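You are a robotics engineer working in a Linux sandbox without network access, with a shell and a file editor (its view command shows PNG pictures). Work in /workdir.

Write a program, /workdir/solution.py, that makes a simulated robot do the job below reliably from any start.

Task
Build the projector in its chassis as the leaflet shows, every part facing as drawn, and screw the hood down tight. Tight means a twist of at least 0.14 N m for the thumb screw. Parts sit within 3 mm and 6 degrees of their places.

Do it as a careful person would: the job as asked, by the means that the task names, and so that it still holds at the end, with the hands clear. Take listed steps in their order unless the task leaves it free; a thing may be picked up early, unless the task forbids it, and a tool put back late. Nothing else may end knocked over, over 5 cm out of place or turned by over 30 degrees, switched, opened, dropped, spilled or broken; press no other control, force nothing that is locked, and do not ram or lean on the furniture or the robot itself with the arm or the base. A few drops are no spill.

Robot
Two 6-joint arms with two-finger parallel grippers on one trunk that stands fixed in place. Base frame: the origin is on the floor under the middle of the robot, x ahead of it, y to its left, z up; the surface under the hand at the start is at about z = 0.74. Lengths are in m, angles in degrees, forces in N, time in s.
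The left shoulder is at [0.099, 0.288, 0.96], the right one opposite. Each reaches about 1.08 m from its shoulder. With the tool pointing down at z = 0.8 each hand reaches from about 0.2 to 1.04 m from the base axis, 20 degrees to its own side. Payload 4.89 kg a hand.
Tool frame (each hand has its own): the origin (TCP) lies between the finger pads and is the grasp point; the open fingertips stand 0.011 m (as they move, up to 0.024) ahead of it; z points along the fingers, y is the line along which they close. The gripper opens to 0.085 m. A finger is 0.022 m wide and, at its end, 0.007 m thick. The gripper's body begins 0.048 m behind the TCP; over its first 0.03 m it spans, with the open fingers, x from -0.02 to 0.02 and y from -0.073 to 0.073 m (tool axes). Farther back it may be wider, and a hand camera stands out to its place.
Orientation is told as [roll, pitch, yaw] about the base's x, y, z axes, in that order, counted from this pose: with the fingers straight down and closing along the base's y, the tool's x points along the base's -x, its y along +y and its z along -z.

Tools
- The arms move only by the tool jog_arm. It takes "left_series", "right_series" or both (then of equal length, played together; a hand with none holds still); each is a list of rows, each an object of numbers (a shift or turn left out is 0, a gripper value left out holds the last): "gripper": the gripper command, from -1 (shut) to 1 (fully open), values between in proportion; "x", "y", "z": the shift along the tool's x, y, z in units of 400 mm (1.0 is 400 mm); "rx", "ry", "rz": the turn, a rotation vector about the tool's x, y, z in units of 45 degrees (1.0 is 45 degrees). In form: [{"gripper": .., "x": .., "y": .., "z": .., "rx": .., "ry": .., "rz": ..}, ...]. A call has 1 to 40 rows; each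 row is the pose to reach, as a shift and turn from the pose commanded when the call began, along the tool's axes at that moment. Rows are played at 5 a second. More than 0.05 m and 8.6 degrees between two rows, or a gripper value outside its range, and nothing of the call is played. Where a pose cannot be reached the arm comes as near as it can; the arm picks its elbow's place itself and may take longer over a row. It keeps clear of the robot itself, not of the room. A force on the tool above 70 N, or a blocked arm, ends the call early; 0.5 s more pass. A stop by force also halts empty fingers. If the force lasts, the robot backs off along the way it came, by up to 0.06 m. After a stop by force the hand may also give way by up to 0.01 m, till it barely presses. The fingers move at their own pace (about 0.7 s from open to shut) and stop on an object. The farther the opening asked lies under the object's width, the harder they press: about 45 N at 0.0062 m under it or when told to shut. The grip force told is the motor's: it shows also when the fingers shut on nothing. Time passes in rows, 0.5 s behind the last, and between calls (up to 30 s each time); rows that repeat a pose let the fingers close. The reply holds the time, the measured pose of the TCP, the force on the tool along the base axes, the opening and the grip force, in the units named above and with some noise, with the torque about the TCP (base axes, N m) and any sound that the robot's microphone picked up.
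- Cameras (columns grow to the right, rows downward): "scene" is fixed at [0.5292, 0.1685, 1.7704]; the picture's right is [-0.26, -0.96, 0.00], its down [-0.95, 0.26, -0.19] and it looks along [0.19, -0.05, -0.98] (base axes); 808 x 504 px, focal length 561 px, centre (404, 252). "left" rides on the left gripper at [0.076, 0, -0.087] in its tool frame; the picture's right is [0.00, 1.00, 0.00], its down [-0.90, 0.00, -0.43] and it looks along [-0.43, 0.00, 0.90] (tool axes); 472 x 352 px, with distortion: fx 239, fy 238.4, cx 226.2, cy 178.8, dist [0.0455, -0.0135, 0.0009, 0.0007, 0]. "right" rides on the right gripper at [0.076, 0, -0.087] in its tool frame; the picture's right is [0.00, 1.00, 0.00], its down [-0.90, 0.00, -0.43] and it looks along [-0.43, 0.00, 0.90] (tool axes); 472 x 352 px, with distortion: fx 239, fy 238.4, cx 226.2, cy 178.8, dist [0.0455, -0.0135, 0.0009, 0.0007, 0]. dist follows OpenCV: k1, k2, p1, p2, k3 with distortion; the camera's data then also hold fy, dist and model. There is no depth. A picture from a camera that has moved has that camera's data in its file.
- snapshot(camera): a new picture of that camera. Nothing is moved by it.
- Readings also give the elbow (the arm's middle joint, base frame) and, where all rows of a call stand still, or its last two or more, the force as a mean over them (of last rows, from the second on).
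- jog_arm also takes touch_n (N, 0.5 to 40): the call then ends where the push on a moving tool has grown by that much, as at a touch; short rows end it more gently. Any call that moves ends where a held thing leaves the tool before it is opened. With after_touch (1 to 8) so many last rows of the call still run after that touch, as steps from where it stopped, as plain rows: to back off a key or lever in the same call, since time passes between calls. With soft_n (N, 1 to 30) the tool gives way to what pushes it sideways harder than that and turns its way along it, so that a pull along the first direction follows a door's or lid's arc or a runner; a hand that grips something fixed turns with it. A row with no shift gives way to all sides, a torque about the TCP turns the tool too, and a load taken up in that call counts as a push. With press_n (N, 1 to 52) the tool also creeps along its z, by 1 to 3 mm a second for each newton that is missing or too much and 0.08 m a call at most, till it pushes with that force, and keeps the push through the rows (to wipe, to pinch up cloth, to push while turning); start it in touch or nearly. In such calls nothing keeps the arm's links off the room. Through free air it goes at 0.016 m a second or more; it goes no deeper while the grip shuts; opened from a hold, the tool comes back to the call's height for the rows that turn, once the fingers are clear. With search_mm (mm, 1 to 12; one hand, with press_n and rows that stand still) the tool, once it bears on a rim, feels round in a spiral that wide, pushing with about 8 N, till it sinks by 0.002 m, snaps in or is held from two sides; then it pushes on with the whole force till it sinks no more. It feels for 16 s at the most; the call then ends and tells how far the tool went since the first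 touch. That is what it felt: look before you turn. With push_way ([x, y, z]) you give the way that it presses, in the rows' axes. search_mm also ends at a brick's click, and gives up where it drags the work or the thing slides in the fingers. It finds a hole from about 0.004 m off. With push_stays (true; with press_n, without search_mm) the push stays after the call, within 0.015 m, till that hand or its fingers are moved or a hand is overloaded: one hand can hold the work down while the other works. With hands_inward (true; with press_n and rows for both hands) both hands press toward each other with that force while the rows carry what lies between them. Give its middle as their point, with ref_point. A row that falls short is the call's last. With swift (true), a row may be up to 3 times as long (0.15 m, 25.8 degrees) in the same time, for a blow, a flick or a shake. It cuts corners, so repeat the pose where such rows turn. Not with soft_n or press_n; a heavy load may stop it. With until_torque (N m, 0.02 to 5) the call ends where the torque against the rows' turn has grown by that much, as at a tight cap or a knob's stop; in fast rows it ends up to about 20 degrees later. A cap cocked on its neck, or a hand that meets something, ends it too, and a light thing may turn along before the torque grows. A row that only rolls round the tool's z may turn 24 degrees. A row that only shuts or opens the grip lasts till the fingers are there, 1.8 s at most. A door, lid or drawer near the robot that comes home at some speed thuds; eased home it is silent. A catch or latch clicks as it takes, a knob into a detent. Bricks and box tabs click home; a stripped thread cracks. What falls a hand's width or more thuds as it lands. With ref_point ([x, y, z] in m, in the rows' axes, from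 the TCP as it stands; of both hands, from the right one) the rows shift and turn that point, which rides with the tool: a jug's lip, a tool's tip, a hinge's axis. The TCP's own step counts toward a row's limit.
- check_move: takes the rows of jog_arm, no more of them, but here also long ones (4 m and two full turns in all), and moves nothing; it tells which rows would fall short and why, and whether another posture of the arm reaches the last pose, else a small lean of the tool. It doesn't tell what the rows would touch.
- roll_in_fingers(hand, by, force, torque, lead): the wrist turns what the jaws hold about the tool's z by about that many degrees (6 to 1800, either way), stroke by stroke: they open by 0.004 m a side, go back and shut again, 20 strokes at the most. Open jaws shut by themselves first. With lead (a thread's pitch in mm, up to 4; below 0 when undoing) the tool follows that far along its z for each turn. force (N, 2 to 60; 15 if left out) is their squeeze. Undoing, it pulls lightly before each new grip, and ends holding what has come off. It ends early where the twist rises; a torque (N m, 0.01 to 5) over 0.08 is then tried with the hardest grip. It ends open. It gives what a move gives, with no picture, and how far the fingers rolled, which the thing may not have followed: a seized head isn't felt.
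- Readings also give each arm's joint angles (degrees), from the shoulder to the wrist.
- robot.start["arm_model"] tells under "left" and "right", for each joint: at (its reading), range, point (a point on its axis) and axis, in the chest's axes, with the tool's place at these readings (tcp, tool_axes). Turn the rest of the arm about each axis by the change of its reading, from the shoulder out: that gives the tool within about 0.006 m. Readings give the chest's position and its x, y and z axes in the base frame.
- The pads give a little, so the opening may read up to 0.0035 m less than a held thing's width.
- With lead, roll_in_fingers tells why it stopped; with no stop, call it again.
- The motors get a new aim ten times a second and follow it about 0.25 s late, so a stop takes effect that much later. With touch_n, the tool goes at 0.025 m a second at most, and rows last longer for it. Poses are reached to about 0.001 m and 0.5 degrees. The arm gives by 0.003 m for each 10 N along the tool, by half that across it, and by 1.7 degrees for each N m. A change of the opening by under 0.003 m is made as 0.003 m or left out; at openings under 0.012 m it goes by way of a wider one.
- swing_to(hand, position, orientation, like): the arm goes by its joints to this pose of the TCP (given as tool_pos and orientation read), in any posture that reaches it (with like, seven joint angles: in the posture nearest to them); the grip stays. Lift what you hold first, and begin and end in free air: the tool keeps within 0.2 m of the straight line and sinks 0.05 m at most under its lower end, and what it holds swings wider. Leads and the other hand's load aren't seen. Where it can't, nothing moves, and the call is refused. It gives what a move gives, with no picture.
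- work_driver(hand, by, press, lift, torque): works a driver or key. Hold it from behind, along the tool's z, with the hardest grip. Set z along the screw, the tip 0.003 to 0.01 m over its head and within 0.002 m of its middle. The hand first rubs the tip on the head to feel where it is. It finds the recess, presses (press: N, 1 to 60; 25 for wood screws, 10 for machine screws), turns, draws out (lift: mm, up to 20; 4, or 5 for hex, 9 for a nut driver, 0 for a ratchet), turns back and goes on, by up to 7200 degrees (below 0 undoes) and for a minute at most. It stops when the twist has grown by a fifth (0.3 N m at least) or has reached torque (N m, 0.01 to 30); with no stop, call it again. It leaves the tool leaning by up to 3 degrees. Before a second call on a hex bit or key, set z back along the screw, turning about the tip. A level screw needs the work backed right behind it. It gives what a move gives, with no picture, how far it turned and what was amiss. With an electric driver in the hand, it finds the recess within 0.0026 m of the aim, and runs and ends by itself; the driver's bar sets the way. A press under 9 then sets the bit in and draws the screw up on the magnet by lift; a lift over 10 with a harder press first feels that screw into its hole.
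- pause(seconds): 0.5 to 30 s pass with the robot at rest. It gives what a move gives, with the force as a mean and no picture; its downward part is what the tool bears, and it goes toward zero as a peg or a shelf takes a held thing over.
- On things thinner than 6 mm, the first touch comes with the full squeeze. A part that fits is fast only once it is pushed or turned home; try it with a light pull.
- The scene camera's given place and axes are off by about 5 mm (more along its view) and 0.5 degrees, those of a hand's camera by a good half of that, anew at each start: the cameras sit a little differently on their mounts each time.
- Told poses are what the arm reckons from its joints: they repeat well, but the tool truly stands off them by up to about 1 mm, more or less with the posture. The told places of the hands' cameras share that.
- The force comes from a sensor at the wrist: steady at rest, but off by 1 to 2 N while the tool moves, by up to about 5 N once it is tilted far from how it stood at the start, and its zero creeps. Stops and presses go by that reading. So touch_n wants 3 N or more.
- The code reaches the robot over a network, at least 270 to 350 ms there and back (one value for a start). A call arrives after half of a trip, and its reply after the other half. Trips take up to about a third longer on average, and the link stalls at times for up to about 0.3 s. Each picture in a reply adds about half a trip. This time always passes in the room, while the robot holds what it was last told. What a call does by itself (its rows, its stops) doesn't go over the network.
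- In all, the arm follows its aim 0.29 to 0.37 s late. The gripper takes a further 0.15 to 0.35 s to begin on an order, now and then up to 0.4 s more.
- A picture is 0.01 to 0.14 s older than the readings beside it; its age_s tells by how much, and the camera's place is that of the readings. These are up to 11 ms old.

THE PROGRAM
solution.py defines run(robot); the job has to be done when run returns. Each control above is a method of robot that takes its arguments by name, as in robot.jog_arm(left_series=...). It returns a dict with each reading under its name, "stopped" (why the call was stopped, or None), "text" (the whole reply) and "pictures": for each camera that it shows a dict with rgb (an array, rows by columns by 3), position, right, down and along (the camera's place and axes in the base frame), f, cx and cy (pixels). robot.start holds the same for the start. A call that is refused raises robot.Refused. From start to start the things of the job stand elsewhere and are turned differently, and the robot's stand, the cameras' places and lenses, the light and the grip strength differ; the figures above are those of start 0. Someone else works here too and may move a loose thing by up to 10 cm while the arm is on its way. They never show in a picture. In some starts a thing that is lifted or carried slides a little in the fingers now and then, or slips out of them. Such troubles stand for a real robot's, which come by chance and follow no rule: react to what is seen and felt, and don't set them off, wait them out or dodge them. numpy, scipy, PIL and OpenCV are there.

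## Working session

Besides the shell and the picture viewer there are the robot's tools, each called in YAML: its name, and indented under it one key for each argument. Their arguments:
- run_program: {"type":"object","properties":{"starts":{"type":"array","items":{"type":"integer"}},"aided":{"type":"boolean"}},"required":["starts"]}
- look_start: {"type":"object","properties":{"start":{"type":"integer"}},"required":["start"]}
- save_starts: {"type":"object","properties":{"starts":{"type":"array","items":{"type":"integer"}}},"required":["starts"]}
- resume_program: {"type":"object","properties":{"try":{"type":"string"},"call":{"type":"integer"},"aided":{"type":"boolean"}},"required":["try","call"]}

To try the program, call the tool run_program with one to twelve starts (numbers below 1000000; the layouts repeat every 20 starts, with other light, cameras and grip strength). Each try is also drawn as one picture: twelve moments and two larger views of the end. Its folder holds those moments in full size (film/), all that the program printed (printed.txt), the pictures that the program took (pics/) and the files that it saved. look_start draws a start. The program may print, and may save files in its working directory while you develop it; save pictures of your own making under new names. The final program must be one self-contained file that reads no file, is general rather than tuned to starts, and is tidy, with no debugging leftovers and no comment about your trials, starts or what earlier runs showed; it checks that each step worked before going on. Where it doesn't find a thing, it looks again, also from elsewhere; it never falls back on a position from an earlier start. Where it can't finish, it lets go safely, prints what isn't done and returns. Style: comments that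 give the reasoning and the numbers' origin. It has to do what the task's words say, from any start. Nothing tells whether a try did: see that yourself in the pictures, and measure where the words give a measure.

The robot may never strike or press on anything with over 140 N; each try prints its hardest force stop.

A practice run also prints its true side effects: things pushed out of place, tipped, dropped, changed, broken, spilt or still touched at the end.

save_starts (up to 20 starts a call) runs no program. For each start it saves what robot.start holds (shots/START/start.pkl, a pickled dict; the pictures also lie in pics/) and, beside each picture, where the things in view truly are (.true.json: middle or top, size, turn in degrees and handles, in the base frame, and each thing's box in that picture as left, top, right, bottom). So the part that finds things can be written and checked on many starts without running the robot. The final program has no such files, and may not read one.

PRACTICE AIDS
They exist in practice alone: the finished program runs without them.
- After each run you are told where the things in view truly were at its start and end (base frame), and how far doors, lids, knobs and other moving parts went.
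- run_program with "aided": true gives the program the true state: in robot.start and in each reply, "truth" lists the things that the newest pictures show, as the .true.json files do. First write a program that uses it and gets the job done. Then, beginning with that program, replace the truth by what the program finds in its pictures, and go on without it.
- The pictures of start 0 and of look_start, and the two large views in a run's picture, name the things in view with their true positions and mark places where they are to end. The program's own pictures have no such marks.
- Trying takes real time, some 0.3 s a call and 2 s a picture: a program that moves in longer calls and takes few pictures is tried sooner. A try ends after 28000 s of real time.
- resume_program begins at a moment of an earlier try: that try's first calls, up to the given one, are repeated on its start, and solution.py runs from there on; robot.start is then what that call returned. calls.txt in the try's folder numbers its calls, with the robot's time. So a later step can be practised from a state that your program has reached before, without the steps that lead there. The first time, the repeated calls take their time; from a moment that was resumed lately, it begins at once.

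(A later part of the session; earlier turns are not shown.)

run_program:
  starts: [26,34,32,28,42,45,51,60]
  aided: true

```text
start 26: the program ran to its end; ended at 2997 s after 1048 calls; force stops 0; side effects: pj screw on the floor; picture: runs/020_start26/film.png
truly, at the start (base frame, m): finned lamp block middle [0.617, 0.183, 0.761], turned 128.0 degrees; blue light funnel middle [0.82, 0.35, 0.761], turned 91.0 degrees; fresnel lens middle [0.74, 0.295, 0.767], turned -90.0 degrees; picture panel middle [0.74, 0.255, 0.767], turned -90.0 degrees; fresnel lens middle [0.74, 0.175, 0.767], turned -90.0 degrees; fold mirror middle [0.74, 0.215, 0.767], turned -90.0 degrees; lens unit middle [0.48, 0.027, 0.76], turned 134.0 degrees; cooling fan middle [0.573, 0.112, 0.76], turned 178.0 degrees; driver board middle [0.74, 0.135, 0.765], turned -90.0 degrees; projector hood middle [0.674, -0.315, 0.774], turned 176.0 degrees; thumb screw middle [0.551, -0.033, 0.751], turned 75.0 degrees; thumb screw middle [0.487, -0.237, 0.751], turned 165.0 degrees; projector chassis middle [0.68, -0.03, 0.772], turned -90.0 degrees; projector leaflet middle [0.923, -0.11, 0.873], turned -92.0 degrees
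truly, at the end (base frame, m): lens unit middle [0.629, -0.099, 0.77], turned -90.0 degrees; projector hood middle [0.681, -0.031, 0.784], turned -90.0 degrees; thumb screw middle [0.732, -0.116, 0.807], turned -105.0 degrees

start 34: the program ran to its end; ended at 1643 s after 539 calls; force stops 0; side effects: none; picture: runs/020_start34/film.png
truly, at the start (base frame, m): finned lamp block middle [0.662, 0.073, 0.761], turned -168.0 degrees; blue light funnel middle [0.772, 0.235, 0.761], turned -139.0 degrees; fresnel lens middle [0.89, 0.245, 0.767], turned -90.0 degrees; picture panel middle [0.89, 0.205, 0.767], turned -90.0 degrees; fresnel lens middle [0.89, 0.125, 0.767], turned -90.0 degrees; fold mirror middle [0.89, 0.165, 0.767], turned -90.0 degrees; lens unit middle [0.69, -0.029, 0.76], turned -8.0 degrees; cooling fan middle [0.721, 0.031, 0.76], turned -73.0 degrees; driver board middle [0.89, 0.085, 0.765], turned -90.0 degrees; projector hood middle [0.853, -0.414, 0.774], turned 3.0 degrees; thumb screw middle [0.931, -0.108, 0.751], turned 102.0 degrees; thumb screw middle [0.609, -0.015, 0.751], turned -151.0 degrees; projector chassis middle [0.83, -0.08, 0.772], turned -90.0 degrees; projector leaflet middle [1.093, -0.137, 0.873], turned -96.0 degrees
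truly, at the end (base frame, m): lens unit middle [0.779, -0.148, 0.77], turned -90.0 degrees; projector hood middle [0.83, -0.08, 0.784], turned -90.0 degrees; thumb screw middle [0.882, -0.165, 0.802], turned 174.0 degrees; thumb screw middle [0.778, 0.005, 0.802], turned -164.0 degrees

start 32: the program ran to its end; ended at 1518 s after 492 calls; force stops 0; side effects: none; picture: runs/020_start32/film.png
truly, at the start (base frame, m): finned lamp block middle [0.704, 0.131, 0.761], turned 100.0 degrees; blue light funnel middle [0.747, 0.223, 0.761], turned -11.0 degrees; fresnel lens middle [0.89, 0.295, 0.767], turned -90.0 degrees; picture panel middle [0.89, 0.255, 0.767], turned -90.0 degrees; fresnel lens middle [0.89, 0.175, 0.767], turned -90.0 degrees; fold mirror middle [0.89, 0.215, 0.767], turned -90.0 degrees; lens unit middle [0.788, -0.173, 0.76], turned 113.0 degrees; cooling fan middle [0.674, 0.239, 0.76], turned 37.0 degrees; driver board middle [0.89, 0.135, 0.765], turned -90.0 degrees; projector hood middle [0.849, -0.359, 0.774], turned -85.0 degrees; thumb screw middle [0.727, -0.234, 0.751], turned -172.0 degrees; thumb screw middle [0.931, -0.102, 0.751], turned 51.0 degrees; projector chassis middle [0.83, -0.03, 0.772], turned -90.0 degrees
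truly, at the end (base frame, m): finned lamp block middle [0.857, 0.046, 0.771], turned -90.0 degrees; blue light funnel middle [0.857, 0.009, 0.771], turned -90.0 degrees; fresnel lens middle [0.857, -0.024, 0.772], turned -90.0 degrees; picture panel middle [0.857, -0.045, 0.772], turned -90.0 degrees; fresnel lens middle [0.858, -0.066, 0.772], turned -90.0 degrees; fold mirror middle [0.858, -0.098, 0.772], turned -45.0 degrees; lens unit middle [0.778, -0.098, 0.77], turned -90.0 degrees; cooling fan middle [0.795, 0.026, 0.77], turned 90.0 degrees; driver board middle [0.783, -0.032, 0.77], turned 0.0 degrees; projector hood middle [0.83, -0.03, 0.784], turned -90.0 degrees; thumb screw middle [0.882, -0.115, 0.802], turned -151.0 degrees; thumb screw middle [0.778, 0.055, 0.802], turned -123.0 degrees

start 28: the program ran to its end; ended at 1768 s after 611 calls; force stops 0; side effects: none; picture: runs/020_start28/film.png
truly, at the start (base frame, m): finned lamp block middle [0.69, 0.049, 0.761], turned -45.0 degrees; blue light funnel middle [0.657, -0.066, 0.761], turned 175.0 degrees; fresnel lens middle [0.84, 0.195, 0.767], turned -90.0 degrees; picture panel middle [0.84, 0.155, 0.767], turned -90.0 degrees; fresnel lens middle [0.84, 0.075, 0.767], turned -90.0 degrees; fold mirror middle [0.84, 0.115, 0.767], turned -90.0 degrees; lens unit middle [0.745, 0.185, 0.76], turned -149.0 degrees; cooling fan middle [0.775, 0.052, 0.76], turned 98.0 degrees; driver board middle [0.84, 0.035, 0.765], turned -90.0 degrees; projector hood middle [0.789, -0.498, 0.774], turned 164.0 degrees; thumb screw middle [0.601, -0.352, 0.751], turned -101.0 degrees; thumb screw middle [0.906, -0.18, 0.751], turned 110.0 degrees; projector chassis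 middle [0.78, -0.13, 0.772], turned -90.0 degrees
truly, at the end (base frame, m): finned lamp block middle [0.808, -0.054, 0.771], turned -90.0 degrees; blue light funnel middle [0.808, -0.091, 0.771], turned -90.0 degrees; fresnel lens middle [0.808, -0.166, 0.772], turned -90.0 degrees; picture panel middle [0.808, -0.145, 0.772], turned -90.0 degrees; fresnel lens middle [0.808, -0.124, 0.772], turned -90.0 degrees; fold mirror middle [0.808, -0.199, 0.772], turned -45.0 degrees; lens unit middle [0.728, -0.198, 0.77], turned -90.0 degrees; projector hood middle [0.78, -0.13, 0.784], turned -90.0 degrees; thumb screw middle [0.728, -0.045, 0.802], turned -161.0 degrees; thumb screw middle [0.832, -0.215, 0.802], turned -37.0 degrees

start 42: the program ran to its end; ended at 1250 s after 397 calls; force stops 0; side effects: none; picture: runs/020_start42/film.png
truly, at the start (base frame, m): finned lamp block middle [1.031, 0.251, 0.761], turned 38.0 degrees; blue light funnel middle [0.669, 0.376, 0.761], turned -148.0 degrees; fresnel lens middle [0.84, 0.345, 0.767], turned -90.0 degrees; picture panel middle [0.84, 0.305, 0.767], turned -90.0 degrees; fresnel lens middle [0.84, 0.225, 0.767], turned -90.0 degrees; fold mirror middle [0.84, 0.265, 0.767], turned -90.0 degrees; lens unit middle [0.575, 0.051, 0.76], turned -29.0 degrees; cooling fan middle [0.88, 0.097, 0.76], turned -33.0 degrees; driver board middle [0.84, 0.185, 0.765], turned -90.0 degrees; projector hood middle [0.695, -0.289, 0.774], turned -69.0 degrees; thumb screw middle [0.759, 0.258, 0.751], turned -54.0 degrees; thumb screw middle [0.635, 0.029, 0.751], turned -179.0 degrees; projector chassis middle [0.78, 0.02, 0.772], turned -90.0 degrees
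truly, at the end (base frame, m): lens unit middle [0.728, -0.049, 0.77], turned -90.0 degrees; projector hood middle [0.781, 0.019, 0.784], turned -90.0 degrees; thumb screw middle [0.832, -0.066, 0.802], turned -177.0 degrees; thumb screw middle [0.728, 0.104, 0.802], turned 137.0 degrees

start 45: the program ran to its end; ended at 1698 s after 564 calls; force stops 0; side effects: none; picture: runs/020_start45/film.png
truly, at the start (base frame, m): finned lamp block middle [0.635, 0.174, 0.761], turned -126.0 degrees; blue light funnel middle [0.905, 0.319, 0.761], turned -36.0 degrees; fresnel lens middle [0.79, 0.345, 0.767], turned -90.0 degrees; picture panel middle [0.79, 0.305, 0.767], turned -90.0 degrees; fresnel lens middle [0.79, 0.225, 0.767], turned -90.0 degrees; fold mirror middle [0.79, 0.265, 0.767], turned -90.0 degrees; lens unit middle [0.522, -0.034, 0.76], turned -110.0 degrees; cooling fan middle [0.531, 0.079, 0.76], turned 1.0 degrees; driver board middle [0.79, 0.185, 0.765], turned -90.0 degrees; projector hood middle [0.69, -0.331, 0.774], turned -174.0 degrees; thumb screw middle [0.618, 0.062, 0.751], turned -89.0 degrees; thumb screw middle [0.659, 0.271, 0.751], turned 15.0 degrees; projector chassis middle [0.73, 0.02, 0.772], turned -90.0 degrees; projector leaflet middle [0.969, -0.021, 0.873], turned -94.0 degrees
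truly, at the end (base frame, m): lens unit middle [0.679, -0.048, 0.77], turned -90.0 degrees; projector hood middle [0.73, 0.02, 0.784], turned -90.0 degrees; thumb screw middle [0.678, 0.105, 0.802], turned 146.0 degrees; thumb screw middle [0.782, -0.065, 0.802], turned 34.0 degrees

start 51: the program ran to its end; ended at 1390 s after 448 calls; force stops 0; side effects: none; picture: runs/020_start51/film.png
truly, at the start (base frame, m): finned lamp block middle [0.751, 0.059, 0.761], turned -98.0 degrees; blue light funnel middle [0.725, 0.131, 0.761], turned 38.0 degrees; fresnel lens middle [0.89, 0.195, 0.767], turned -90.0 degrees; picture panel middle [0.89, 0.155, 0.767], turned -90.0 degrees; fresnel lens middle [0.89, 0.075, 0.767], turned -90.0 degrees; fold mirror middle [0.89, 0.115, 0.767], turned -90.0 degrees; lens unit middle [0.72, 0.258, 0.76], turned -126.0 degrees; cooling fan middle [0.721, -0.308, 0.76], turned 109.0 degrees; driver board middle [0.89, 0.035, 0.765], turned -90.0 degrees; projector hood middle [0.693, -0.466, 0.774], turned 72.0 degrees; thumb screw middle [0.663, -0.074, 0.751], turned 172.0 degrees; thumb screw middle [0.933, -0.207, 0.751], turned -111.0 degrees; projector chassis middle [0.83, -0.13, 0.772], turned -90.0 degrees
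truly, at the end (base frame, m): finned lamp block middle [0.858, -0.054, 0.771], turned -90.0 degrees; blue light funnel middle [0.858, -0.091, 0.771], turned -90.0 degrees; fresnel lens middle [0.858, -0.124, 0.772], turned -90.0 degrees; picture panel middle [0.858, -0.145, 0.772], turned -90.0 degrees; fresnel lens middle [0.858, -0.166, 0.772], turned -90.0 degrees; fold mirror middle [0.858, -0.198, 0.772], turned -45.0 degrees; lens unit middle [0.777, -0.197, 0.77], turned -90.0 degrees; cooling fan middle [0.796, -0.073, 0.77], turned 90.0 degrees; driver board middle [0.784, -0.132, 0.77], turned 0.0 degrees; projector hood middle [0.83, -0.129, 0.784], turned -90.0 degrees; thumb screw middle [0.882, -0.215, 0.802], turned -159.0 degrees; thumb screw middle [0.778, -0.045, 0.802], turned -147.0 degrees

start 60: the program ran to its end; ended at 1470 s after 478 calls; force stops 0; side effects: none; picture: runs/020_start60/film.png
truly, at the start (base frame, m): finned lamp block middle [0.961, 0.376, 0.761], turned -176.0 degrees; blue light funnel middle [0.695, 0.247, 0.761], turned -15.0 degrees; fresnel lens middle [0.89, 0.395, 0.767], turned -90.0 degrees; picture panel middle [0.89, 0.355, 0.767], turned -90.0 degrees; fresnel lens middle [0.89, 0.275, 0.767], turned -90.0 degrees; fold mirror middle [0.89, 0.315, 0.767], turned -90.0 degrees; lens unit middle [0.653, 0.133, 0.76], turned -25.0 degrees; cooling fan middle [0.742, -0.078, 0.76], turned 175.0 degrees; driver board middle [0.89, 0.235, 0.765], turned -90.0 degrees; projector hood middle [0.753, -0.225, 0.774], turned -17.0 degrees; thumb screw middle [0.622, 0.029, 0.751], turned -15.0 degrees; thumb screw middle [0.821, -0.084, 0.751], turned 81.0 degrees; projector chassis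 middle [0.83, 0.07, 0.772], turned -90.0 degrees
truly, at the end (base frame, m): lens unit middle [0.778, 0.001, 0.77], turned -90.0 degrees; projector hood middle [0.83, 0.07, 0.784], turned -90.0 degrees; thumb screw middle [0.778, 0.154, 0.802], turned 130.0 degrees; thumb screw middle [0.882, -0.015, 0.802], turned 152.0 degrees
```

```bash
cd /workdir/dev; cat brief; N=40 W=170 ./brief 020 'PRINT|FORCED|CRASH|END'
```

```text
#!/bin/bash
# brief NNN: the notable lines of each try of a batch
for d in /workdir/runs/$1_*; do s=${d##*start}; echo "== $s"; /workdir/dev/lg $1:$s 48 | grep -E "${2:-Setback|Giving|Not done|is built|CRASH|Error|FORCED|FAILED|first touch|seated False|END|UNSURE|ALARM}" | cut -c1-${W:-150} | head -${N:-22}; done
== 26
372 FORCED DROP second thumb screw row 4 of 7
1048 PRINT Not done: fit second thumb screw, tighten first thumb screw, tighten second thumb screw.
1048 END pics 404
== 28
407 FORCED DROP first thumb screw row 13 of 20
434 FORCED DROP first thumb screw row 0 of 7
462 FORCED DROP first thumb screw row 2 of 22
611 PRINT The projector is built and its hood is screwed down tight.
611 END pics 177
== 32
66 FORCED DROP second thumb screw row 7 of 17
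362 FORCED DROP first thumb screw row 1 of 11
410 FORCED DROP second thumb screw row 3 of 22
492 PRINT The projector is built and its hood is screwed down tight.
492 END pics 138
== 34
539 PRINT The projector is built and its hood is screwed down tight.
539 END pics 146
== 42
397 PRINT The projector is built and its hood is screwed down tight.
397 END pics 105
== 45
312 FORCED DROP first thumb screw row 7 of 22
338 FORCED DROP first thumb screw row 1 of 7
362 FORCED DROP first thumb screw row 2 of 7
564 PRINT The projector is built and its hood is screwed down tight.
564 END pics 158
== 51
448 PRINT The projector is built and its hood is screwed down tight.
448 END pics 113
== 60
363 FORCED DROP first thumb screw row 3 of 22
478 PRINT The projector is built and its hood is screwed down tight.
478 END pics 135
```

```bash
cd /workdir/dev; cat lg; W=200 ./lg 020:26 350 520 | head -90; grep -c . ../runs/020_start26/log.txt; grep PRINT ../runs/020_start26/log.txt | cut -c1-180
```

```text
#!/bin/bash
# lg RUN(012:8) [from call] [to call] [grep -v pattern]
d=$(ls -d /workdir/runs/*${1/:/_start}); awk -v a=${2:-54} -v b=${3:-99999} '{ if (match($0,/^\[ *[0-9]+/)) n=substr($0,2,RLENGTH-1)+0; if (n>=a && n<=b) print }' $d/log.txt | grep -v "^\[.*\]     " | grep -Ev "${4:-^ZZZ}" | sed -E 's/^\[ *([0-9]+) [^]]*\] */\1 /; s/ +/ /g; s/-0\.0\b/0/g; s/\.0\b//g; s/\b0\././g; s/ tilt 0\/0//; s/PRINT Setback in trying to/Setback/; s/ the / /g' | cut -c1-${W:-200}
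350 hold (-2 -.1 1.2|0 -.4 0) ERR(-.3 .7 -1.7 yaw 0 tilt 1/1)
350 refit hood (-.1 -.3 -.6|0 0 -.1) ERR(-.6 .1 -.2 yaw -0 tilt 1/0)
354 reply jog_arm ["stopped in row 11 (right hand): touch"]
354 let go first thumb screw in seat (-.8 -.2 -1.8|-.2 -.1 -15.3) F [-2.3 4.2 1.4] gape 8 ERR(-.1 .8 -1.8 yaw -0)
361 seen first thumb screw 2 r (732.4 -115.5 815.3|-1 -2 -50.4) s1271 v0.79 e0.90 w0.87 ERR(.5 .3 .2 yaw 55 tilt 2/0)
361 refit hood (.1 .2 .6|0 0 0) ERR(-.5 .3 .4 yaw -0 tilt 1/0)
361 seated True first thumb screw (-.3 .3 -.4|.1 -1.8 39.7)
365 seen second thumb screw 2 r (494.9 -239.4 751|119.5 -15.3 119.5) s1480 v0.63 e0.96 w0.95 ERR(.1 -.4 0 yaw 7 tilt 90/90)
365 plan second thumb screw right width 22 final lean 30->60 tip [-.9 . -.5]
369 refit second thumb screw (.1 -.2 0|0 0 -.1) ERR(.2 -.6 0 yaw 5 tilt 90/90)
372 FORCED DROP second thumb screw row 4 of 7
373 Setback fit second thumb screw: second thumb screw has slipped out of fingers.
385 seen second thumb screw 2 r (525.3 -251.5 746.6|-56.9 170.8 0) s1572 v0.66 e0.88 w0.83 ERR(.3 -.5 .7 yaw -113 tilt 180/180)
389 seen second thumb screw 2 r (525.4 -251.4 746.5|30 -177.5 0) s1604 v0.67 e0.88 w0.85 ERR(.4 -.4 .6 yaw -131 tilt 180/180)
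389 plan second thumb screw right width 22 STOP (530 120 751.1|-69.3 -69.3 -69.3) lean 30->60 tip [ .5 . -.9]
392 refit second thumb screw (-.2 0 -.1|0 0 0) ERR(.3 -.4 .6 yaw -131 tilt 180/180)
397 reply jog_arm ['stopped in row 9 (right hand): held thing left tool; commanded pose is now measured one']
397 Setback fit second thumb screw: second thumb screw has slipped out of fingers.
398 reply jog_arm ['heard: thud, thud, thud']
409 seen second thumb screw 2 r (550 -154.3 755.8|34.6 -42.7 71) s162 v0.04 e0.64 w0.62 RIVAL UNSURE ERR(-180.6 -32.1 -56.3 yaw -179 tilt 51/0)
411 seen second thumb screw 3 r (548.6 -111.3 752.7|91.4 -33.3 113.2) s267 v-.01 e0.63 w0.52 RIVAL UNSURE ERR(-189.5 9.8 -56 yaw -115 tilt 78/0)
414 seen second thumb screw 4 r (549.9 -153.8 754.2|77.8 -6.6 151.4) s227 v0.04 e0.60 w0.57 RIVAL UNSURE ERR(-188.6 -36.6 -57.5 yaw -86 tilt 54/0)
416 seen second thumb screw 5 r (549.8 -153.9 754.1|79.2 -8.4 149.2) s370 v0.04 e0.61 w0.55 UNSURE ERR(-188.7 -36.5 -57.4 yaw -87 tilt 56/0)
416 study FAILED second thumb screw is not there (543.9 -154.1 754|48.9 -63.5 61.9) ERR(-186 -30.6 -55.1 yaw 176 tilt 75/0)
420 seen second thumb screw 2 r (545 -108.6 753.3|74 -30.6 117.4) s269 v0.05 e0.67 w0.63 ERR(-192.2 12.6 -57.1 yaw -120 tilt 64/0)
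424 seen second thumb screw 2 r (545.9 -109.3 748.6|76.2 -46.3 97.3) s204 v0.06 e0.71 w0.66 RIVAL ERR(-189.7 13.6 -60.4 yaw -137 tilt 76/0)
426 seen second thumb screw 3 r (546.5 -109.9 747.5|69.6 -44.5 97.8) s228 v0.05 e0.71 w0.54 ERR(-188.7 13 -62.1 yaw -140 tilt 71/0)
426 plan second thumb screw right width 22 final lean 11->60 tip [-.9 . -.5]
430 refit second thumb screw (0 .4 0|0 0 0) ERR(-188.7 13.4 -62.1 yaw -140 tilt 71/0)
435 Setback fit second thumb screw: fingers have not closed on second thumb screw as they should.
440 seen second thumb screw 2 r (549.1 -108 743|68.3 -40.9 101.3) s107 v0.03 e0.78 w0.77 RIVAL ERR(-186.4 14.7 -67 yaw -138 tilt 68/0)
442 seen second thumb screw 3 r (549.3 -108.9 742.6|64.2 -37.3 105.2) s120 v0.04 e0.68 w0.55 RIVAL ERR(-186.2 13.4 -68.2 yaw -136 tilt 63/0)
444 seen second thumb screw 4 r (547.7 -108.5 749.1|102.7 -15.5 131.4) s372 v0.05 e0.64 w0.55 UNSURE ERR(-191.8 9.8 -59.8 yaw -89 tilt 76/0)
447 seen second thumb screw 5 r (548.3 -107.5 748.9|94.6 -24 123.2) s378 v0.05 e0.62 w0.57 UNSURE ERR(-190.6 12.3 -60.2 yaw -105 tilt 75/0)
447 study FAILED second thumb screw is not there (546.5 -109.6 747.5|69.6 -44.5 97.8) ERR(-188.7 13.4 -62.1 yaw -140 tilt 71/0)
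457 seen second thumb screw 2 r (647.5 -143.1 750.8|71.2 -36.1 109.8) s114 v0.10 e0.55 w0.49 UNSURE ERR(-88.9 -21.2 -59.5 yaw -128 tilt 66/0)
460 seen second thumb screw 3 r (634.8 -137.8 749.8|80.8 -81 60.6) s221 v0.05 e0.70 w0.60 RIVAL ERR(-97.2 -14 -55 yaw 15 tilt 106/0)
462 seen second thumb screw 4 r (631.9 -138.3 749.7|80 -78.8 62.7) s141 v0.02 e0.58 w0.47 UNSURE ERR(-100.2 -14.4 -55.3 yaw 16 tilt 104/0)
464 seen second thumb screw 5 r (679.8 -125.1 743.5|-82 -77.7 -63.8) s93 v0.03 e0.57 w0.19 RIVAL FLIP UNSURE ERR(-52.6 -17 -61.6 yaw -169 tilt 104/0)
464 study FAILED second thumb screw is not there (664.3 -141.5 746.7|-14.3 -59.8 -24.2) ERR(-61.4 -28.6 -64.3 yaw 78 tilt 61/0)
468 seen second thumb screw 2 r (688.9 -139.1 748.4|36.9 -64.3 50.8) s124 v0.15 e0.56 w0.44 UNSURE ERR(-39.2 -16.6 -61.2 yaw 163 tilt 71/0)
470 seen second thumb screw 3 r (727.7 -141.9 745|6.8 -64 11.2) s264 v0.21 e0.57 w0.44 RIVAL UNSURE ERR(2.8 -24.3 -65.5 yaw 118 tilt 64/0)
472 seen second thumb screw 4 r (728.4 -142.6 747|75 -23.8 127.5) s393 v0.15 e0.62 w0.41 UNSURE ERR(-9.4 -22.5 -63.9 yaw -110 tilt 61/0)
474 seen second thumb screw 5 r (730.2 -141.7 745.4|9.4 -70.5 13.6) s395 v0.20 e0.57 w0.51 UNSURE ERR(5.5 -23.7 -64.2 yaw 121 tilt 71/0)
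474 study FAILED second thumb screw is not there (636.9 -141.9 748.4|19.3 -107.6 14.6) ERR(-87.9 -23.2 -56 yaw -56 tilt 109/0)
478 seen second thumb screw 2 r (671.3 -132.7 754.4|-85.3 -67.8 -74.3) s268 v0.12 e0.62 w0.62 RIVAL UNSURE ERR(-62.5 -24.5 -51.4 yaw -177 tilt 98/0)
480 seen second thumb screw 3 r (704.9 -138.6 750.7|113 -8.9 130.7) s415 v0.25 e0.59 w0.55 RIVAL UNSURE ERR(-35 -21.3 -57.5 yaw -85 tilt 82/0)
482 seen second thumb screw 4 r (724.6 -141.6 745.2|130.9 -16.9 107.3) s434 v0.17 e0.58 w0.50 UNSURE ERR(-15 -23.5 -60.3 yaw 92 tilt 101/0)
484 seen second thumb screw 5 r (698.8 -142.3 745.4|10 -108.3 7.5) s553 v0.21 e0.56 w0.40 UNSURE ERR(-25.7 -24.8 -59 yaw -65 tilt 109/0)
484 study FAILED second thumb screw is not there (703.8 -143 746.9|148.7 -5.2 97.4) ERR(-35.6 -26.5 -56.9 yaw 101 tilt 114/0)
510 seen second thumb screw 2 r (1001.2 -423.9 759.5|-65.4 -77.7 -59.8) s251 v0.57 e0.72 w0.71 RIVAL ERR(270.6 -315.9 -46.8 yaw -155 tilt 95/0)
513 seen second thumb screw 3 r (999.9 -424.7 760.9|-73.5 -76 -64.3) s292 v0.55 e0.76 w0.73 RIVAL ERR(268.1 -316.7 -45 yaw -162 tilt 98/0)
515 seen second thumb screw 4 r (1003.9 -425.2 762.5|-77.3 -76.3 -64.7) s376 v0.60 e0.74 w0.62 RIVAL ERR(271.8 -317.2 -43.1 yaw -166 tilt 100/0)
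517 seen second thumb screw 5 r (1011.4 -424.7 763.3|-73.4 -73.8 -65.9) s478 v0.59 e0.75 w0.63 RIVAL ERR(279.4 -316.7 -42.8 yaw -166 tilt 96/0)
390
[ 92   257s c 108] PRINT Setback in trying to fit the funnel: the fingers have not closed on the funnel as they should.
[373   960s c 138] PRINT Setback in trying to fit the second thumb screw: the second thumb screw has slipped out of the fingers.
[397  1024s c 148] PRINT Setback in trying to fit the second thumb screw: the second thumb screw has slipped out of the fingers.
[435  1134s c 176] PRINT Setback in trying to fit the second thumb screw: the fingers have not closed on the second thumb screw as they should.
[529  1408s c 272] PRINT Setback in trying to fit the second thumb screw: no grip reaches the second thumb screw.
[550  1469s c 302] PRINT Setback in trying to move aside the second thumb screw: no grip reaches the second thumb screw.
[613  1690s c 391] PRINT Setback in trying to move aside the second thumb screw: no grip reaches the second thumb screw.
[624  1708s c 393] PRINT Setback in trying to move aside the second thumb screw: no grip reaches the second thumb screw.
[660  1799s c 423] PRINT Setback in trying to move aside the second thumb screw: no grip reaches the second thumb screw.
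[672  1823s c 425] PRINT Setback in trying to move aside the second thumb screw: no grip reaches the second thumb screw.
[740  2031s c 506] PRINT Setback in trying to fit the second thumb screw: the second thumb screw is not where it was.
[778  2141s c 528] PRINT Setback in trying to fit the second thumb screw: the second thumb screw is not where it was.
[797  2194s c 540] PRINT Setback in trying to fit the second thumb screw: the second thumb screw is not where it was.
[814  2240s c 549] PRINT Setback in trying to fit the second thumb screw: the second thumb screw is not where it was.
[859  2368s c 588] PRINT Setback in trying to fit the second thumb screw: the second thumb screw is not where it was.
[913  2539s c 663] PRINT Setback in trying to fit the second thumb screw: no grip reaches the second thumb screw.
[919  2560s c 671] PRINT Setback in trying to fit the second thumb screw: no grip reaches the second thumb screw.
[1011  2872s c 792] PRINT Setback in trying to fit the second thumb screw: no grip reaches the second thumb screw.
[1038  2955s c 843] PRINT Setback in trying to fit the second thumb screw: no grip reaches the second thumb screw.
[1047  2990s c 852] PRINT Setback in trying to fit the second thumb screw: no grip reaches the second thumb screw.
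[1048  2996s c 852] PRINT Not done: fit the second thumb screw, tighten the first thumb screw, tighten the second thumb screw.
```

```bash
cd /workdir/dev; for s in 28 32 34 42 45 51 60; do echo == $s; grep -E "PRINT Setb|plan .*screw" ../runs/020_start$s/log.txt | sed 's/thumb screw/ts/g; s/Setback in trying to//' | cut -c1-150; done
```

```text
== 28
[305   747s c 147] PRINT  fit the hood: the hood has slipped out of the fingers.
[333   811s c 154] PRINT  fit the hood: the hood has slipped out of the fingers.
[399   968s c 169]  plan first ts right width 22 STOP (575.0 0.0 751.1|35.2 -84.9 35.2) lean 0->0 tip [-5.  0. -0.]
[408   995s c 170] PRINT  fit the first ts: the first ts has slipped out of the fingers.
[428  1046s c 183]  plan first ts right width 22 STOP (575.0 0.0 751.1|-87.8 -23.5 -23.5) lean 30->60 tip [ 0.2 -0.4 -0.9]
[435  1063s c 183] PRINT  fit the first ts: the first ts has slipped out of the fingers.
[455  1112s c 194]  plan first ts right width 22 STOP (575.0 0.0 751.1|-61.5 80.2 80.2) lean 30->60 tip [-0.5  0.1 -0.9]
[463  1132s c 194] PRINT  fit the first ts: the first ts has slipped out of the fingers.
[479  1170s c 202]  plan first ts right width 22 STOP (575.0 0.0 751.1|-75.7 -58.1 -58.1) lean 30->60 tip [ 0.5 -0.1 -0.9]
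[499  1219s c 205]  plan first ts right width 22 final lean 30->60 tip [-0.9  0.  -0.5]
[506  1239s c 205] PRINT  fit the first ts: the first ts has slipped out of the fingers.
[521  1273s c 212]  plan first ts right width 22 final lean 30->60 tip [-0.9  0.  -0.5]
[545  1326s c 214]  plan second ts right width 22 final lean 30->60 tip [-0.9  0.  -0.5]
== 32
[ 59   182s c 134]  plan second ts right width 22 STOP (620.0 -225.0 750.9|24.2 -90.3 46.7) lean 22->17 tip [ 1.  -0.2 -8.3]
[ 67   204s c 134] PRINT  move aside the second ts: the second ts has slipped out of the fingers.
[353   894s c 177]  plan first ts right width 28 STOP (635.0 0.0 750.9|35.2 -84.9 35.2) lean 0->0 tip [-5.  0. -8.]
[363   925s c 178] PRINT  fit the first ts: the first ts has slipped out of the fingers.
[378   958s c 184]  plan first ts right width 22 final lean 30->60 tip [-0.9  0.  -0.5]
[403  1014s c 186]  plan second ts right width 22 final lean 30->60 tip [-0.9  0.  -0.5]
[411  1037s c 186] PRINT  fit the second ts: the second ts has slipped out of the fingers.
[426  1072s c 195]  plan second ts right width 22 final lean 30->60 tip [-0.9  0.  -0.5]
== 34
[ 57   177s c 129]  plan first ts right width 28 STOP (635.0 180.0 750.9|-99.0 -57.1 -110.4) lean 15->0 tip [-4.8 -1.3 -8. ]
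[219   576s c 146] PRINT  fit the mirror: the mirror has slipped out of the fingers.
[252   650s c 154] PRINT  fit the mirror: the mirror has slipped out of the fingers.
[446  1126s c 183]  plan first ts left width 22 final lean 30->60 tip [-0.9  0.  -0.5]
[472  1191s c 185]  plan second ts right width 22 final lean 30->60 tip [-0.9  0.  -0.5]
== 42
[306   751s c 154]  plan first ts left width 22 final lean 30->60 tip [-2.6  0.  -1.5]
[330   806s c 156]  plan second ts left width 22 final lean 30->60 tip [-2.6  0.  -1.5]
== 45
[304   769s c 132]  plan first ts left width 22 final lean 30->60 tip [-0.9  0.  -0.5]
[313   793s c 133] PRINT  fit the first ts: the first ts has slipped out of the fingers.
[332   840s c 143]  plan first ts left width 22 final lean 31->30 tip [-1.5  0.  -2.6]
[339   857s c 143] PRINT  fit the first ts: the first ts has slipped out of the fingers.
[355   899s c 151]  plan first ts left width 22 final lean 30->60 tip [-0.9  0.  -0.5]
[363   920s c 151] PRINT  fit the first ts: the first ts has slipped out of the fingers.
[378   955s c 158]  plan first ts left width 22 final lean 30->60 tip [-0.9  0.  -0.5]
[386   975s c 158] PRINT  fit the first ts: the first ts has slipped out of the fingers.
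[408  1031s c 170]  plan first ts left width 22 STOP (530.0 15.0 753.1|52.4 90.7 -90.7) lean 30->60 tip [-0.4 -0.2 -0.9]
[416  1052s c 171] PRINT  fit the first ts: the fingers have not closed on the first ts as they should.
[431  1084s c 176]  plan first ts left width 22 STOP (530.0 15.0 753.1|87.8 -23.5 23.5) lean 30->60 tip [ 0.2  0.4 -0.9]
[451  1132s c 179]  plan first ts left width 22 final lean 30->60 tip [-0.9  0.  -0.5]
[476  1195s c 183]  plan second ts left width 28 STOP (560.0 135.0 753.1|-35.2 -84.9 -35.2) lean 0->0 tip [-5.  0. -8.]
[496  1242s c 184]  plan second ts left width 22 final lean 30->60 tip [-0.9  0.  -0.5]
== 51
[ 58   174s c 115]  plan second ts right width 28 STOP (635.0 15.0 751.7|-100.8 -41.8 -100.8) lean 0->0 tip [-3.  0. -8.]
[357   898s c 145]  plan first ts right width 22 final lean 30->60 tip [-2.6  0.  -1.5]
[381   952s c 147]  plan second ts right width 22 final lean 30->60 tip [-2.6  0.  -1.5]
== 60
[ 63   190s c 134] PRINT  fit the lamp: the lamp has slipped out of the fingers.
[243   614s c 172] PRINT  fit the lens unit: the lens unit is not where it was.
[356   881s c 186]  plan first ts right width 22 final lean 30->60 tip [-0.9  0.  -0.5]
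[364   900s c 186] PRINT  fit the first ts: the first ts has slipped out of the fingers.
[383   947s c 198]  plan first ts right width 22 final lean 30->60 tip [-0.9  0.  -0.5]
[408  1006s c 200]  plan second ts left width 22 final lean 30->60 tip [-2.6  0.  -1.5]
```

```bash
cd /workdir/dev; for r in 014 017 018 019 020; do echo $r; cat ../runs/${r}_*/log.txt | grep -E "plan .*screw.*final lean 30->60" | sed 's/.*tip//' | sort | uniq -c; done; cat calls.py; python calls.py 020:26 389 400 screw; python calls.py 020:28 499 508 screw;  python calls.py 020:45 378 388 screw; python calls.py 020:45 408 418 screw
```

```text
014
     10  [-0.9  0.  -0.5]
      3  [-2.6  0.  -1.5]
017
      9  [-0.9  0.  -0.5]
      6  [-2.6  0.  -1.5]
018
      9  [-0.9  0.  -0.5]
      7  [-2.6  0.  -1.5]
019
     13  [-0.9  0.  -0.5]
      1  [-2.6  0.  -1.5]
      1  [-4.3  0.  -2.5]
020
     17  [-0.9  0.  -0.5]
      5  [-2.6  0.  -1.5]
"""calls.py RUN a b: tool pose, force for each call"""
import sys,glob,pickle,numpy as np
def load(run):
    d=glob.glob('/workdir/runs/*'+run.replace(':','_start'))[0]
    f=open(d+'/rec.pkl','rb'); out=[]
    while True:
        try: out.append(pickle.load(f))
        except EOFError: return out
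if __name__=='__main__':
    R=load(sys.argv[1]); a,b=int(sys.argv[2]),int(sys.argv[3])
    for n in range(a,b+1):
        name,kw,r=R[n]
        h='left' if 'left_series' in kw or kw.get('camera')=='left' or kw.get('hand')=='left' else 'right'
        rows=kw.get(h+'_series',[])
        s=f"{n} {name} {h} rows {len(rows)} {({k:v for k,v in kw.items() if 'series' not in k and k!='camera'})}"
        if rows: s+=' last '+str({k:round(v*(400 if k in 'xyz' else 45 if k!='gripper' else 1),1) for k,v in rows[-1].items()})
        if h+'_tool_pos' in r: s+=f" -> {np.round(np.array(r[h+'_tool_pos'])*1000,1)} {r[h+'_orientation']} F{r[h+'_contact_force']} gap {r[h+'_finger_gap']}"
        if len(sys.argv)>4:
            s+=' '+str([(np.round(np.array(t['centre'])*1000,1).tolist(),t['yaw'],t['tilt']) for t in r.get('truth') or [] if sys.argv[4] in t['name']])
        print(s.replace("'",''), (r.get('stopped') or '')[:30])
389 snapshot right rows 0 {} [([732.0, -116.0, 807.0], -105.0, 0), ([525.0, -251.0, 754.0], -30.0, 180)] 
390 jog_arm right rows 17 {} last {x: -27.2, y: 11.0, z: 33.2, rx: 50.8, ry: -4.9, rz: 103.8} -> [ 513.6 -254.8  841.8] [0.0, -30.1, 19.6] F[0.7, 0.1, -1.0] gap 0.0852 [([732.0, -116.0, 807.0], -105.0, 0), ([525.0, -251.0, 754.0], -30.0, 180)] 
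391 jog_arm right rows 1 {} last {gripper: -0.1} -> [ 513.6 -254.8  841.8] [0.0, -30.1, 19.6] F[0.9, 0.2, -1.0] gap 0.0381 [([732.0, -116.0, 807.0], -105.0, 0), ([525.0, -251.0, 754.0], -30.0, 180)] 
392 snapshot right rows 0 {} [([732.0, -116.0, 807.0], -105.0, 0), ([525.0, -251.0, 754.0], -30.0, 180)] 
393 jog_arm right rows 10 {touch_n: 5} last {x: 19.1, y: -0.6, z: 33.1, rx: 0.2, ry: 0.1, rz: 0.3} -> [ 514.3 -255.6  803.2] [0.0, -30.0, 19.1] F[0.5, 0.5, -0.9] gap 0.0381 [([732.0, -116.0, 807.0], -105.0, 0), ([525.0, -251.0, 754.0], -30.0, 180)] 
394 jog_arm right rows 11 {touch_n: 5} last {x: 17.6, y: 0.4, z: 29.8, rx: -0.0, ry: -0.0, rz: -0.1} -> [ 513.3 -255.8  768.4] [0.0, -30.0, 19.1] F[0.1, 0.1, -0.3] gap 0.0381 [([732.0, -116.0, 807.0], -105.0, 0), ([525.0, -251.0, 754.0], -30.0, 180)] 
395 jog_arm right rows 1 {} last {gripper: -0.6} -> [ 513.3 -255.8  768.5] [0.1, -30.0, 19.1] F[-0.1, 0.2, -0.1] gap 0.0219 [([732.0, -116.0, 807.0], -105.0, 0), ([526.0, -252.0, 754.0], -31.0, 179)] 
396 jog_arm right rows 7 {} last {x: -17.5, y: 0.0, z: -30.3, rx: -0.0, ry: -0.0, rz: 0.0} -> [ 513.2 -255.8  803.6] [0.0, -30.0, 19.1] F[0.3, 0.4, -1.0] gap 0.0219 [([732.0, -116.0, 807.0], -105.0, 0), ([526.0, -252.0, 789.0], -31.0, 179)] 
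397 jog_arm right rows 21 {} last {x: -131.8, y: 329.1, z: 36.3, rx: -30.4, ry: 59.2, rz: 113.5} -> [ 520.2 -121.7  845.5] [34.3, -7.3, -24.2] F[0.0, 0.4, 0.6] gap 0.0148 [([732.0, -116.0, 807.0], -105.0, 0), ([363.0, -69.0, 255.0], -171.0, 137)] stopped in row 9 (right hand):
398 jog_arm right rows 8 {} last {x: 52.0, y: 39.6, z: -85.7, rx: 27.5, ry: -7.0, rz: -27.0} -> [ 456.  -110.1  931.9] [0.2, -22.1, -0.1] F[0.2, 0.2, -0.9] gap 0.0148 [] 
399 jog_arm right rows 1 {} last {gripper: 1.0} -> [ 456.  -110.1  931.9] [0.2, -22.1, -0.2] F[0.4, 0.1, -0.7] gap 0.0848 [] 
400 snapshot right rows 0 {} [] 
499 snapshot right rows 0 {} [([601.0, -352.0, 751.0], -101.0, 90), ([576.0, -8.0, 751.0], 0.0, 90)] 
500 jog_arm right rows 22 {} last {x: -30.7, y: 6.2, z: 40.9, rx: 66.0, ry: -2.2, rz: 135.3} -> [576.6  12.8 838.7] [-0.5, -29.8, -90.1] F[1.7, 0.3, -1.9] gap 0.0851 [([601.0, -352.0, 751.0], -101.0, 90), ([576.0, -8.0, 751.0], 0.0, 90)] 
501 jog_arm right rows 1 {} last {gripper: -0.1} -> [576.6  12.8 838.7] [-0.6, -29.8, -90.1] F[1.3, 0.4, -2.0] gap 0.0385 [([601.0, -352.0, 751.0], -101.0, 90), ([576.0, -8.0, 751.0], 0.0, 90)] 
502 snapshot right rows 0 {} [([601.0, -352.0, 751.0], -101.0, 90), ([576.0, -8.0, 751.0], 0.0, 90)] 
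503 jog_arm right rows 9 {touch_n: 5} last {x: 15.8, y: 0.5, z: 30.0, rx: -0.5, ry: -0.2, rz: 0.2} -> [576.7  11.5 805.6] [0.2, -30.1, -90.5] F[1.3, -0.1, -1.4] gap 0.0385 [([601.0, -352.0, 751.0], -101.0, 90), ([576.0, -8.0, 751.0], 0.0, 90)] 
504 jog_arm right rows 11 {touch_n: 5} last {x: 18.1, y: -0.1, z: 30.9, rx: 0.1, ry: 0.1, rz: -0.1} -> [577.   11.5 769.4] [0.2, -30.1, -90.5] F[1.4, 0.1, -1.3] gap 0.0385 [([601.0, -352.0, 751.0], -101.0, 90), ([576.0, -8.0, 751.0], 0.0, 90)] 
505 jog_arm right rows 1 {} last {gripper: -0.6} -> [577.   11.5 769.5] [0.2, -30.1, -90.5] F[1.5, 0.1, -1.4] gap 0.0217 [([601.0, -352.0, 751.0], -101.0, 90), ([577.0, -8.0, 751.0], -1.0, 90)] 
506 jog_arm right rows 7 {} last {x: -17.6, y: 0.0, z: -30.3, rx: 0.0, ry: -0.0, rz: 0.0} -> [576.7  11.5 801.4] [0.3, -30.0, -90.5] F[1.3, 0.1, -2.8] gap 0.0115 [([601.0, -352.0, 751.0], -101.0, 90), ([577.0, -6.0, 751.0], 0.0, 90)] stopped in row 5 (right hand):
507 jog_arm right rows 6 {} last {x: -3.4, y: 0.2, z: -129.4, rx: 0.1, ry: 8.0, rz: -0.4} -> [576.7  73.4 915.5] [0.1, -22.1, -90.2] F[0.9, -0.7, -1.4] gap 0.0143 [([601.0, -352.0, 751.0], -101.0, 90), ([577.0, -6.0, 751.0], 0.0, 90)] 
508 jog_arm right rows 1 {} last {gripper: 1.0} -> [576.8  73.3 915.4] [0.1, -22.1, -90.2] F[0.8, -0.7, -1.7] gap 0.0851 [([601.0, -352.0, 751.0], -101.0, 90), ([577.0, -6.0, 751.0], 0.0, 90)] 
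378 snapshot left rows 0 {} [([618.0, 62.0, 751.0], -89.0, 90), ([667.0, 217.0, 751.0], -147.0, 90)] 
379 jog_arm left rows 13 {} last {x: -24.3, y: 10.2, z: 37.7, rx: 4.7, ry: 46.5, rz: -66.5} -> [678.8 200.9 842.2] [0.5, 30.2, -55.6] F[0.2, 0.5, 0.1] gap 0.0853 [([618.0, 62.0, 751.0], -89.0, 90), ([667.0, 217.0, 751.0], -147.0, 90)] 
380 jog_arm left rows 1 {} last {gripper: -0.1} -> [679.2 201.2 842.1] [0.5, 30.2, -55.6] F[-0.2, 0.6, 0.1] gap 0.038 [([618.0, 62.0, 751.0], -89.0, 90), ([667.0, 217.0, 751.0], -147.0, 90)] 
381 snapshot left rows 0 {} [([618.0, 62.0, 751.0], -89.0, 90), ([667.0, 217.0, 751.0], -147.0, 90)] 
382 jog_arm left rows 9 {touch_n: 5} last {x: -17.7, y: -1.1, z: 28.7, rx: 0.4, ry: -0.2, rz: 0.2} -> [679.1 199.8 808.4] [-0.3, 30.0, -56.0] F[-0.2, 0.5, -0.2] gap 0.038 [([618.0, 62.0, 751.0], -89.0, 90), ([667.0, 217.0, 751.0], -147.0, 90)] 
383 jog_arm left rows 11 {touch_n: 5} last {x: -17.3, y: 0.2, z: 30.4, rx: -0.2, ry: -0.0, rz: -0.1} -> [678.7 199.7 773.6] [0.2, 29.8, -55.7] F[0.2, 0.5, 0.3] gap 0.038 [([618.0, 62.0, 751.0], -89.0, 90), ([667.0, 217.0, 751.0], -147.0, 90)] 
384 jog_arm left rows 1 {} last {gripper: -0.6} -> [678.7 199.6 773.7] [0.2, 29.8, -55.7] F[0.4, 0.4, 0.3] gap 0.0215 [([618.0, 62.0, 751.0], -89.0, 90), ([667.0, 217.0, 751.0], -147.0, 90)] 
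385 jog_arm left rows 7 {} last {x: 17.4, y: 0.0, z: -30.4, rx: -0.0, ry: -0.0, rz: 0.0} -> [678.7 199.7 808.4] [0.2, 29.8, -55.7] F[0.1, 0.3, -0.9] gap 0.0215 [([618.0, 62.0, 751.0], -89.0, 90), ([667.0, 217.0, 786.0], -147.0, 90)] 
386 jog_arm left rows 20 {} last {x: -213.2, y: -83.4, z: -183.4, rx: -24.4, ry: -71.1, rz: -90.3} -> [688.8 168.5 847.3] [11.6, 26.0, -43.3] F[0.3, 1.0, 0.4] gap 0.0147 [] stopped in row 4 (left hand): 
387 jog_arm left rows 10 {} last {x: 98.3, y: -23.0, z: -36.8, rx: 11.7, ry: -43.9, rz: -33.8} -> [613.2 197.5 919.6] [0.2, -22.1, -15.1] F[-0.2, 1.3, 0.1] gap 0.0147 [] 
388 jog_arm left rows 1 {} last {gripper: 1.0} -> [613.2 197.4 919.5] [0.2, -22.0, -15.1] F[-0.3, 1.3, 0.1] gap 0.0853 [] 
408 snapshot left rows 0 {} [] 
409 jog_arm left rows 15 {} last {x: -23.0, y: 12.8, z: 31.6, rx: 41.8, ry: -6.1, rz: 86.5} -> [687.1 189.  842.8] [0.3, -30.0, -20.9] F[-0.8, 1.6, -0.1] gap 0.0853 [] 
410 jog_arm left rows 1 {} last {gripper: -0.1} -> [687.1 189.  842.7] [0.3, -29.9, -20.9] F[-0.7, 1.3, -0.1] gap 0.0385 [] 
411 snapshot left rows 0 {} [] 
412 jog_arm left rows 10 {touch_n: 5} last {x: 18.6, y: 0.4, z: 32.4, rx: 0.3, ry: -0.1, rz: -0.0} -> [688.1 189.1 805.2] [0.0, -30.1, -21.1] F[-0.9, 1.8, 0.0] gap 0.0385 [([618.0, 62.0, 751.0], -89.0, 90), ([725.0, 234.0, 754.0], -44.0, 180)] 
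413 jog_arm left rows 11 {touch_n: 5} last {x: 18.3, y: 0.1, z: 29.7, rx: -0.1, ry: 0.1, rz: -0.2} -> [686.6 189.8 770.2] [0.0, -30.1, -21.1] F[-1.0, 1.9, 0.2] gap 0.0385 [([618.0, 62.0, 751.0], -89.0, 90), ([725.0, 234.0, 754.0], -44.0, 180)] 
414 jog_arm left rows 1 {} last {gripper: -0.6} -> [686.6 189.8 770.2] [0.0, -30.1, -21.1] F[-1.1, 1.8, 0.0] gap 0.0155 [([618.0, 62.0, 751.0], -89.0, 90), ([725.0, 234.0, 754.0], -44.0, 180)] 
415 jog_arm left rows 1 {} last {gripper: -0.1} -> [686.6 189.8 770.2] [0.0, -30.1, -21.1] F[-1.1, 2.0, 0.1] gap 0.0385 [([618.0, 62.0, 751.0], -89.0, 90), ([725.0, 234.0, 754.0], -44.0, 180)] 
416 jog_arm left rows 7 {} last {x: -17.6, y: 0.0, z: -30.3, rx: -0.0, ry: -0.0, rz: -0.0} -> [686.6 189.8 805.2] [0.0, -30.1, -21.1] F[-1.1, 1.7, -0.8] gap 0.0385 [([618.0, 62.0, 751.0], -89.0, 90), ([725.0, 234.0, 754.0], -44.0, 180)] 
417 jog_arm left rows 7 {} last {x: -101.9, y: -136.0, z: -60.8, rx: 3.9, ry: 8.1, rz: 8.0} -> [692.   42.4 909.5] [-0.1, -22.0, -29.6] F[-0.7, 1.2, -0.5] gap 0.0385 [([618.0, 62.0, 751.0], -89.0, 90), ([725.0, 234.0, 754.0], -44.0, 180)] 
418 jog_arm left rows 1 {} last {gripper: 1.0} -> [692.1  42.6 909.5] [-0.1, -22.0, -29.6] F[-0.9, 1.3, -0.4] gap 0.0853 [([618.0, 62.0, 751.0], -89.0, 90), ([725.0, 234.0, 754.0], -44.0, 180)] 
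```

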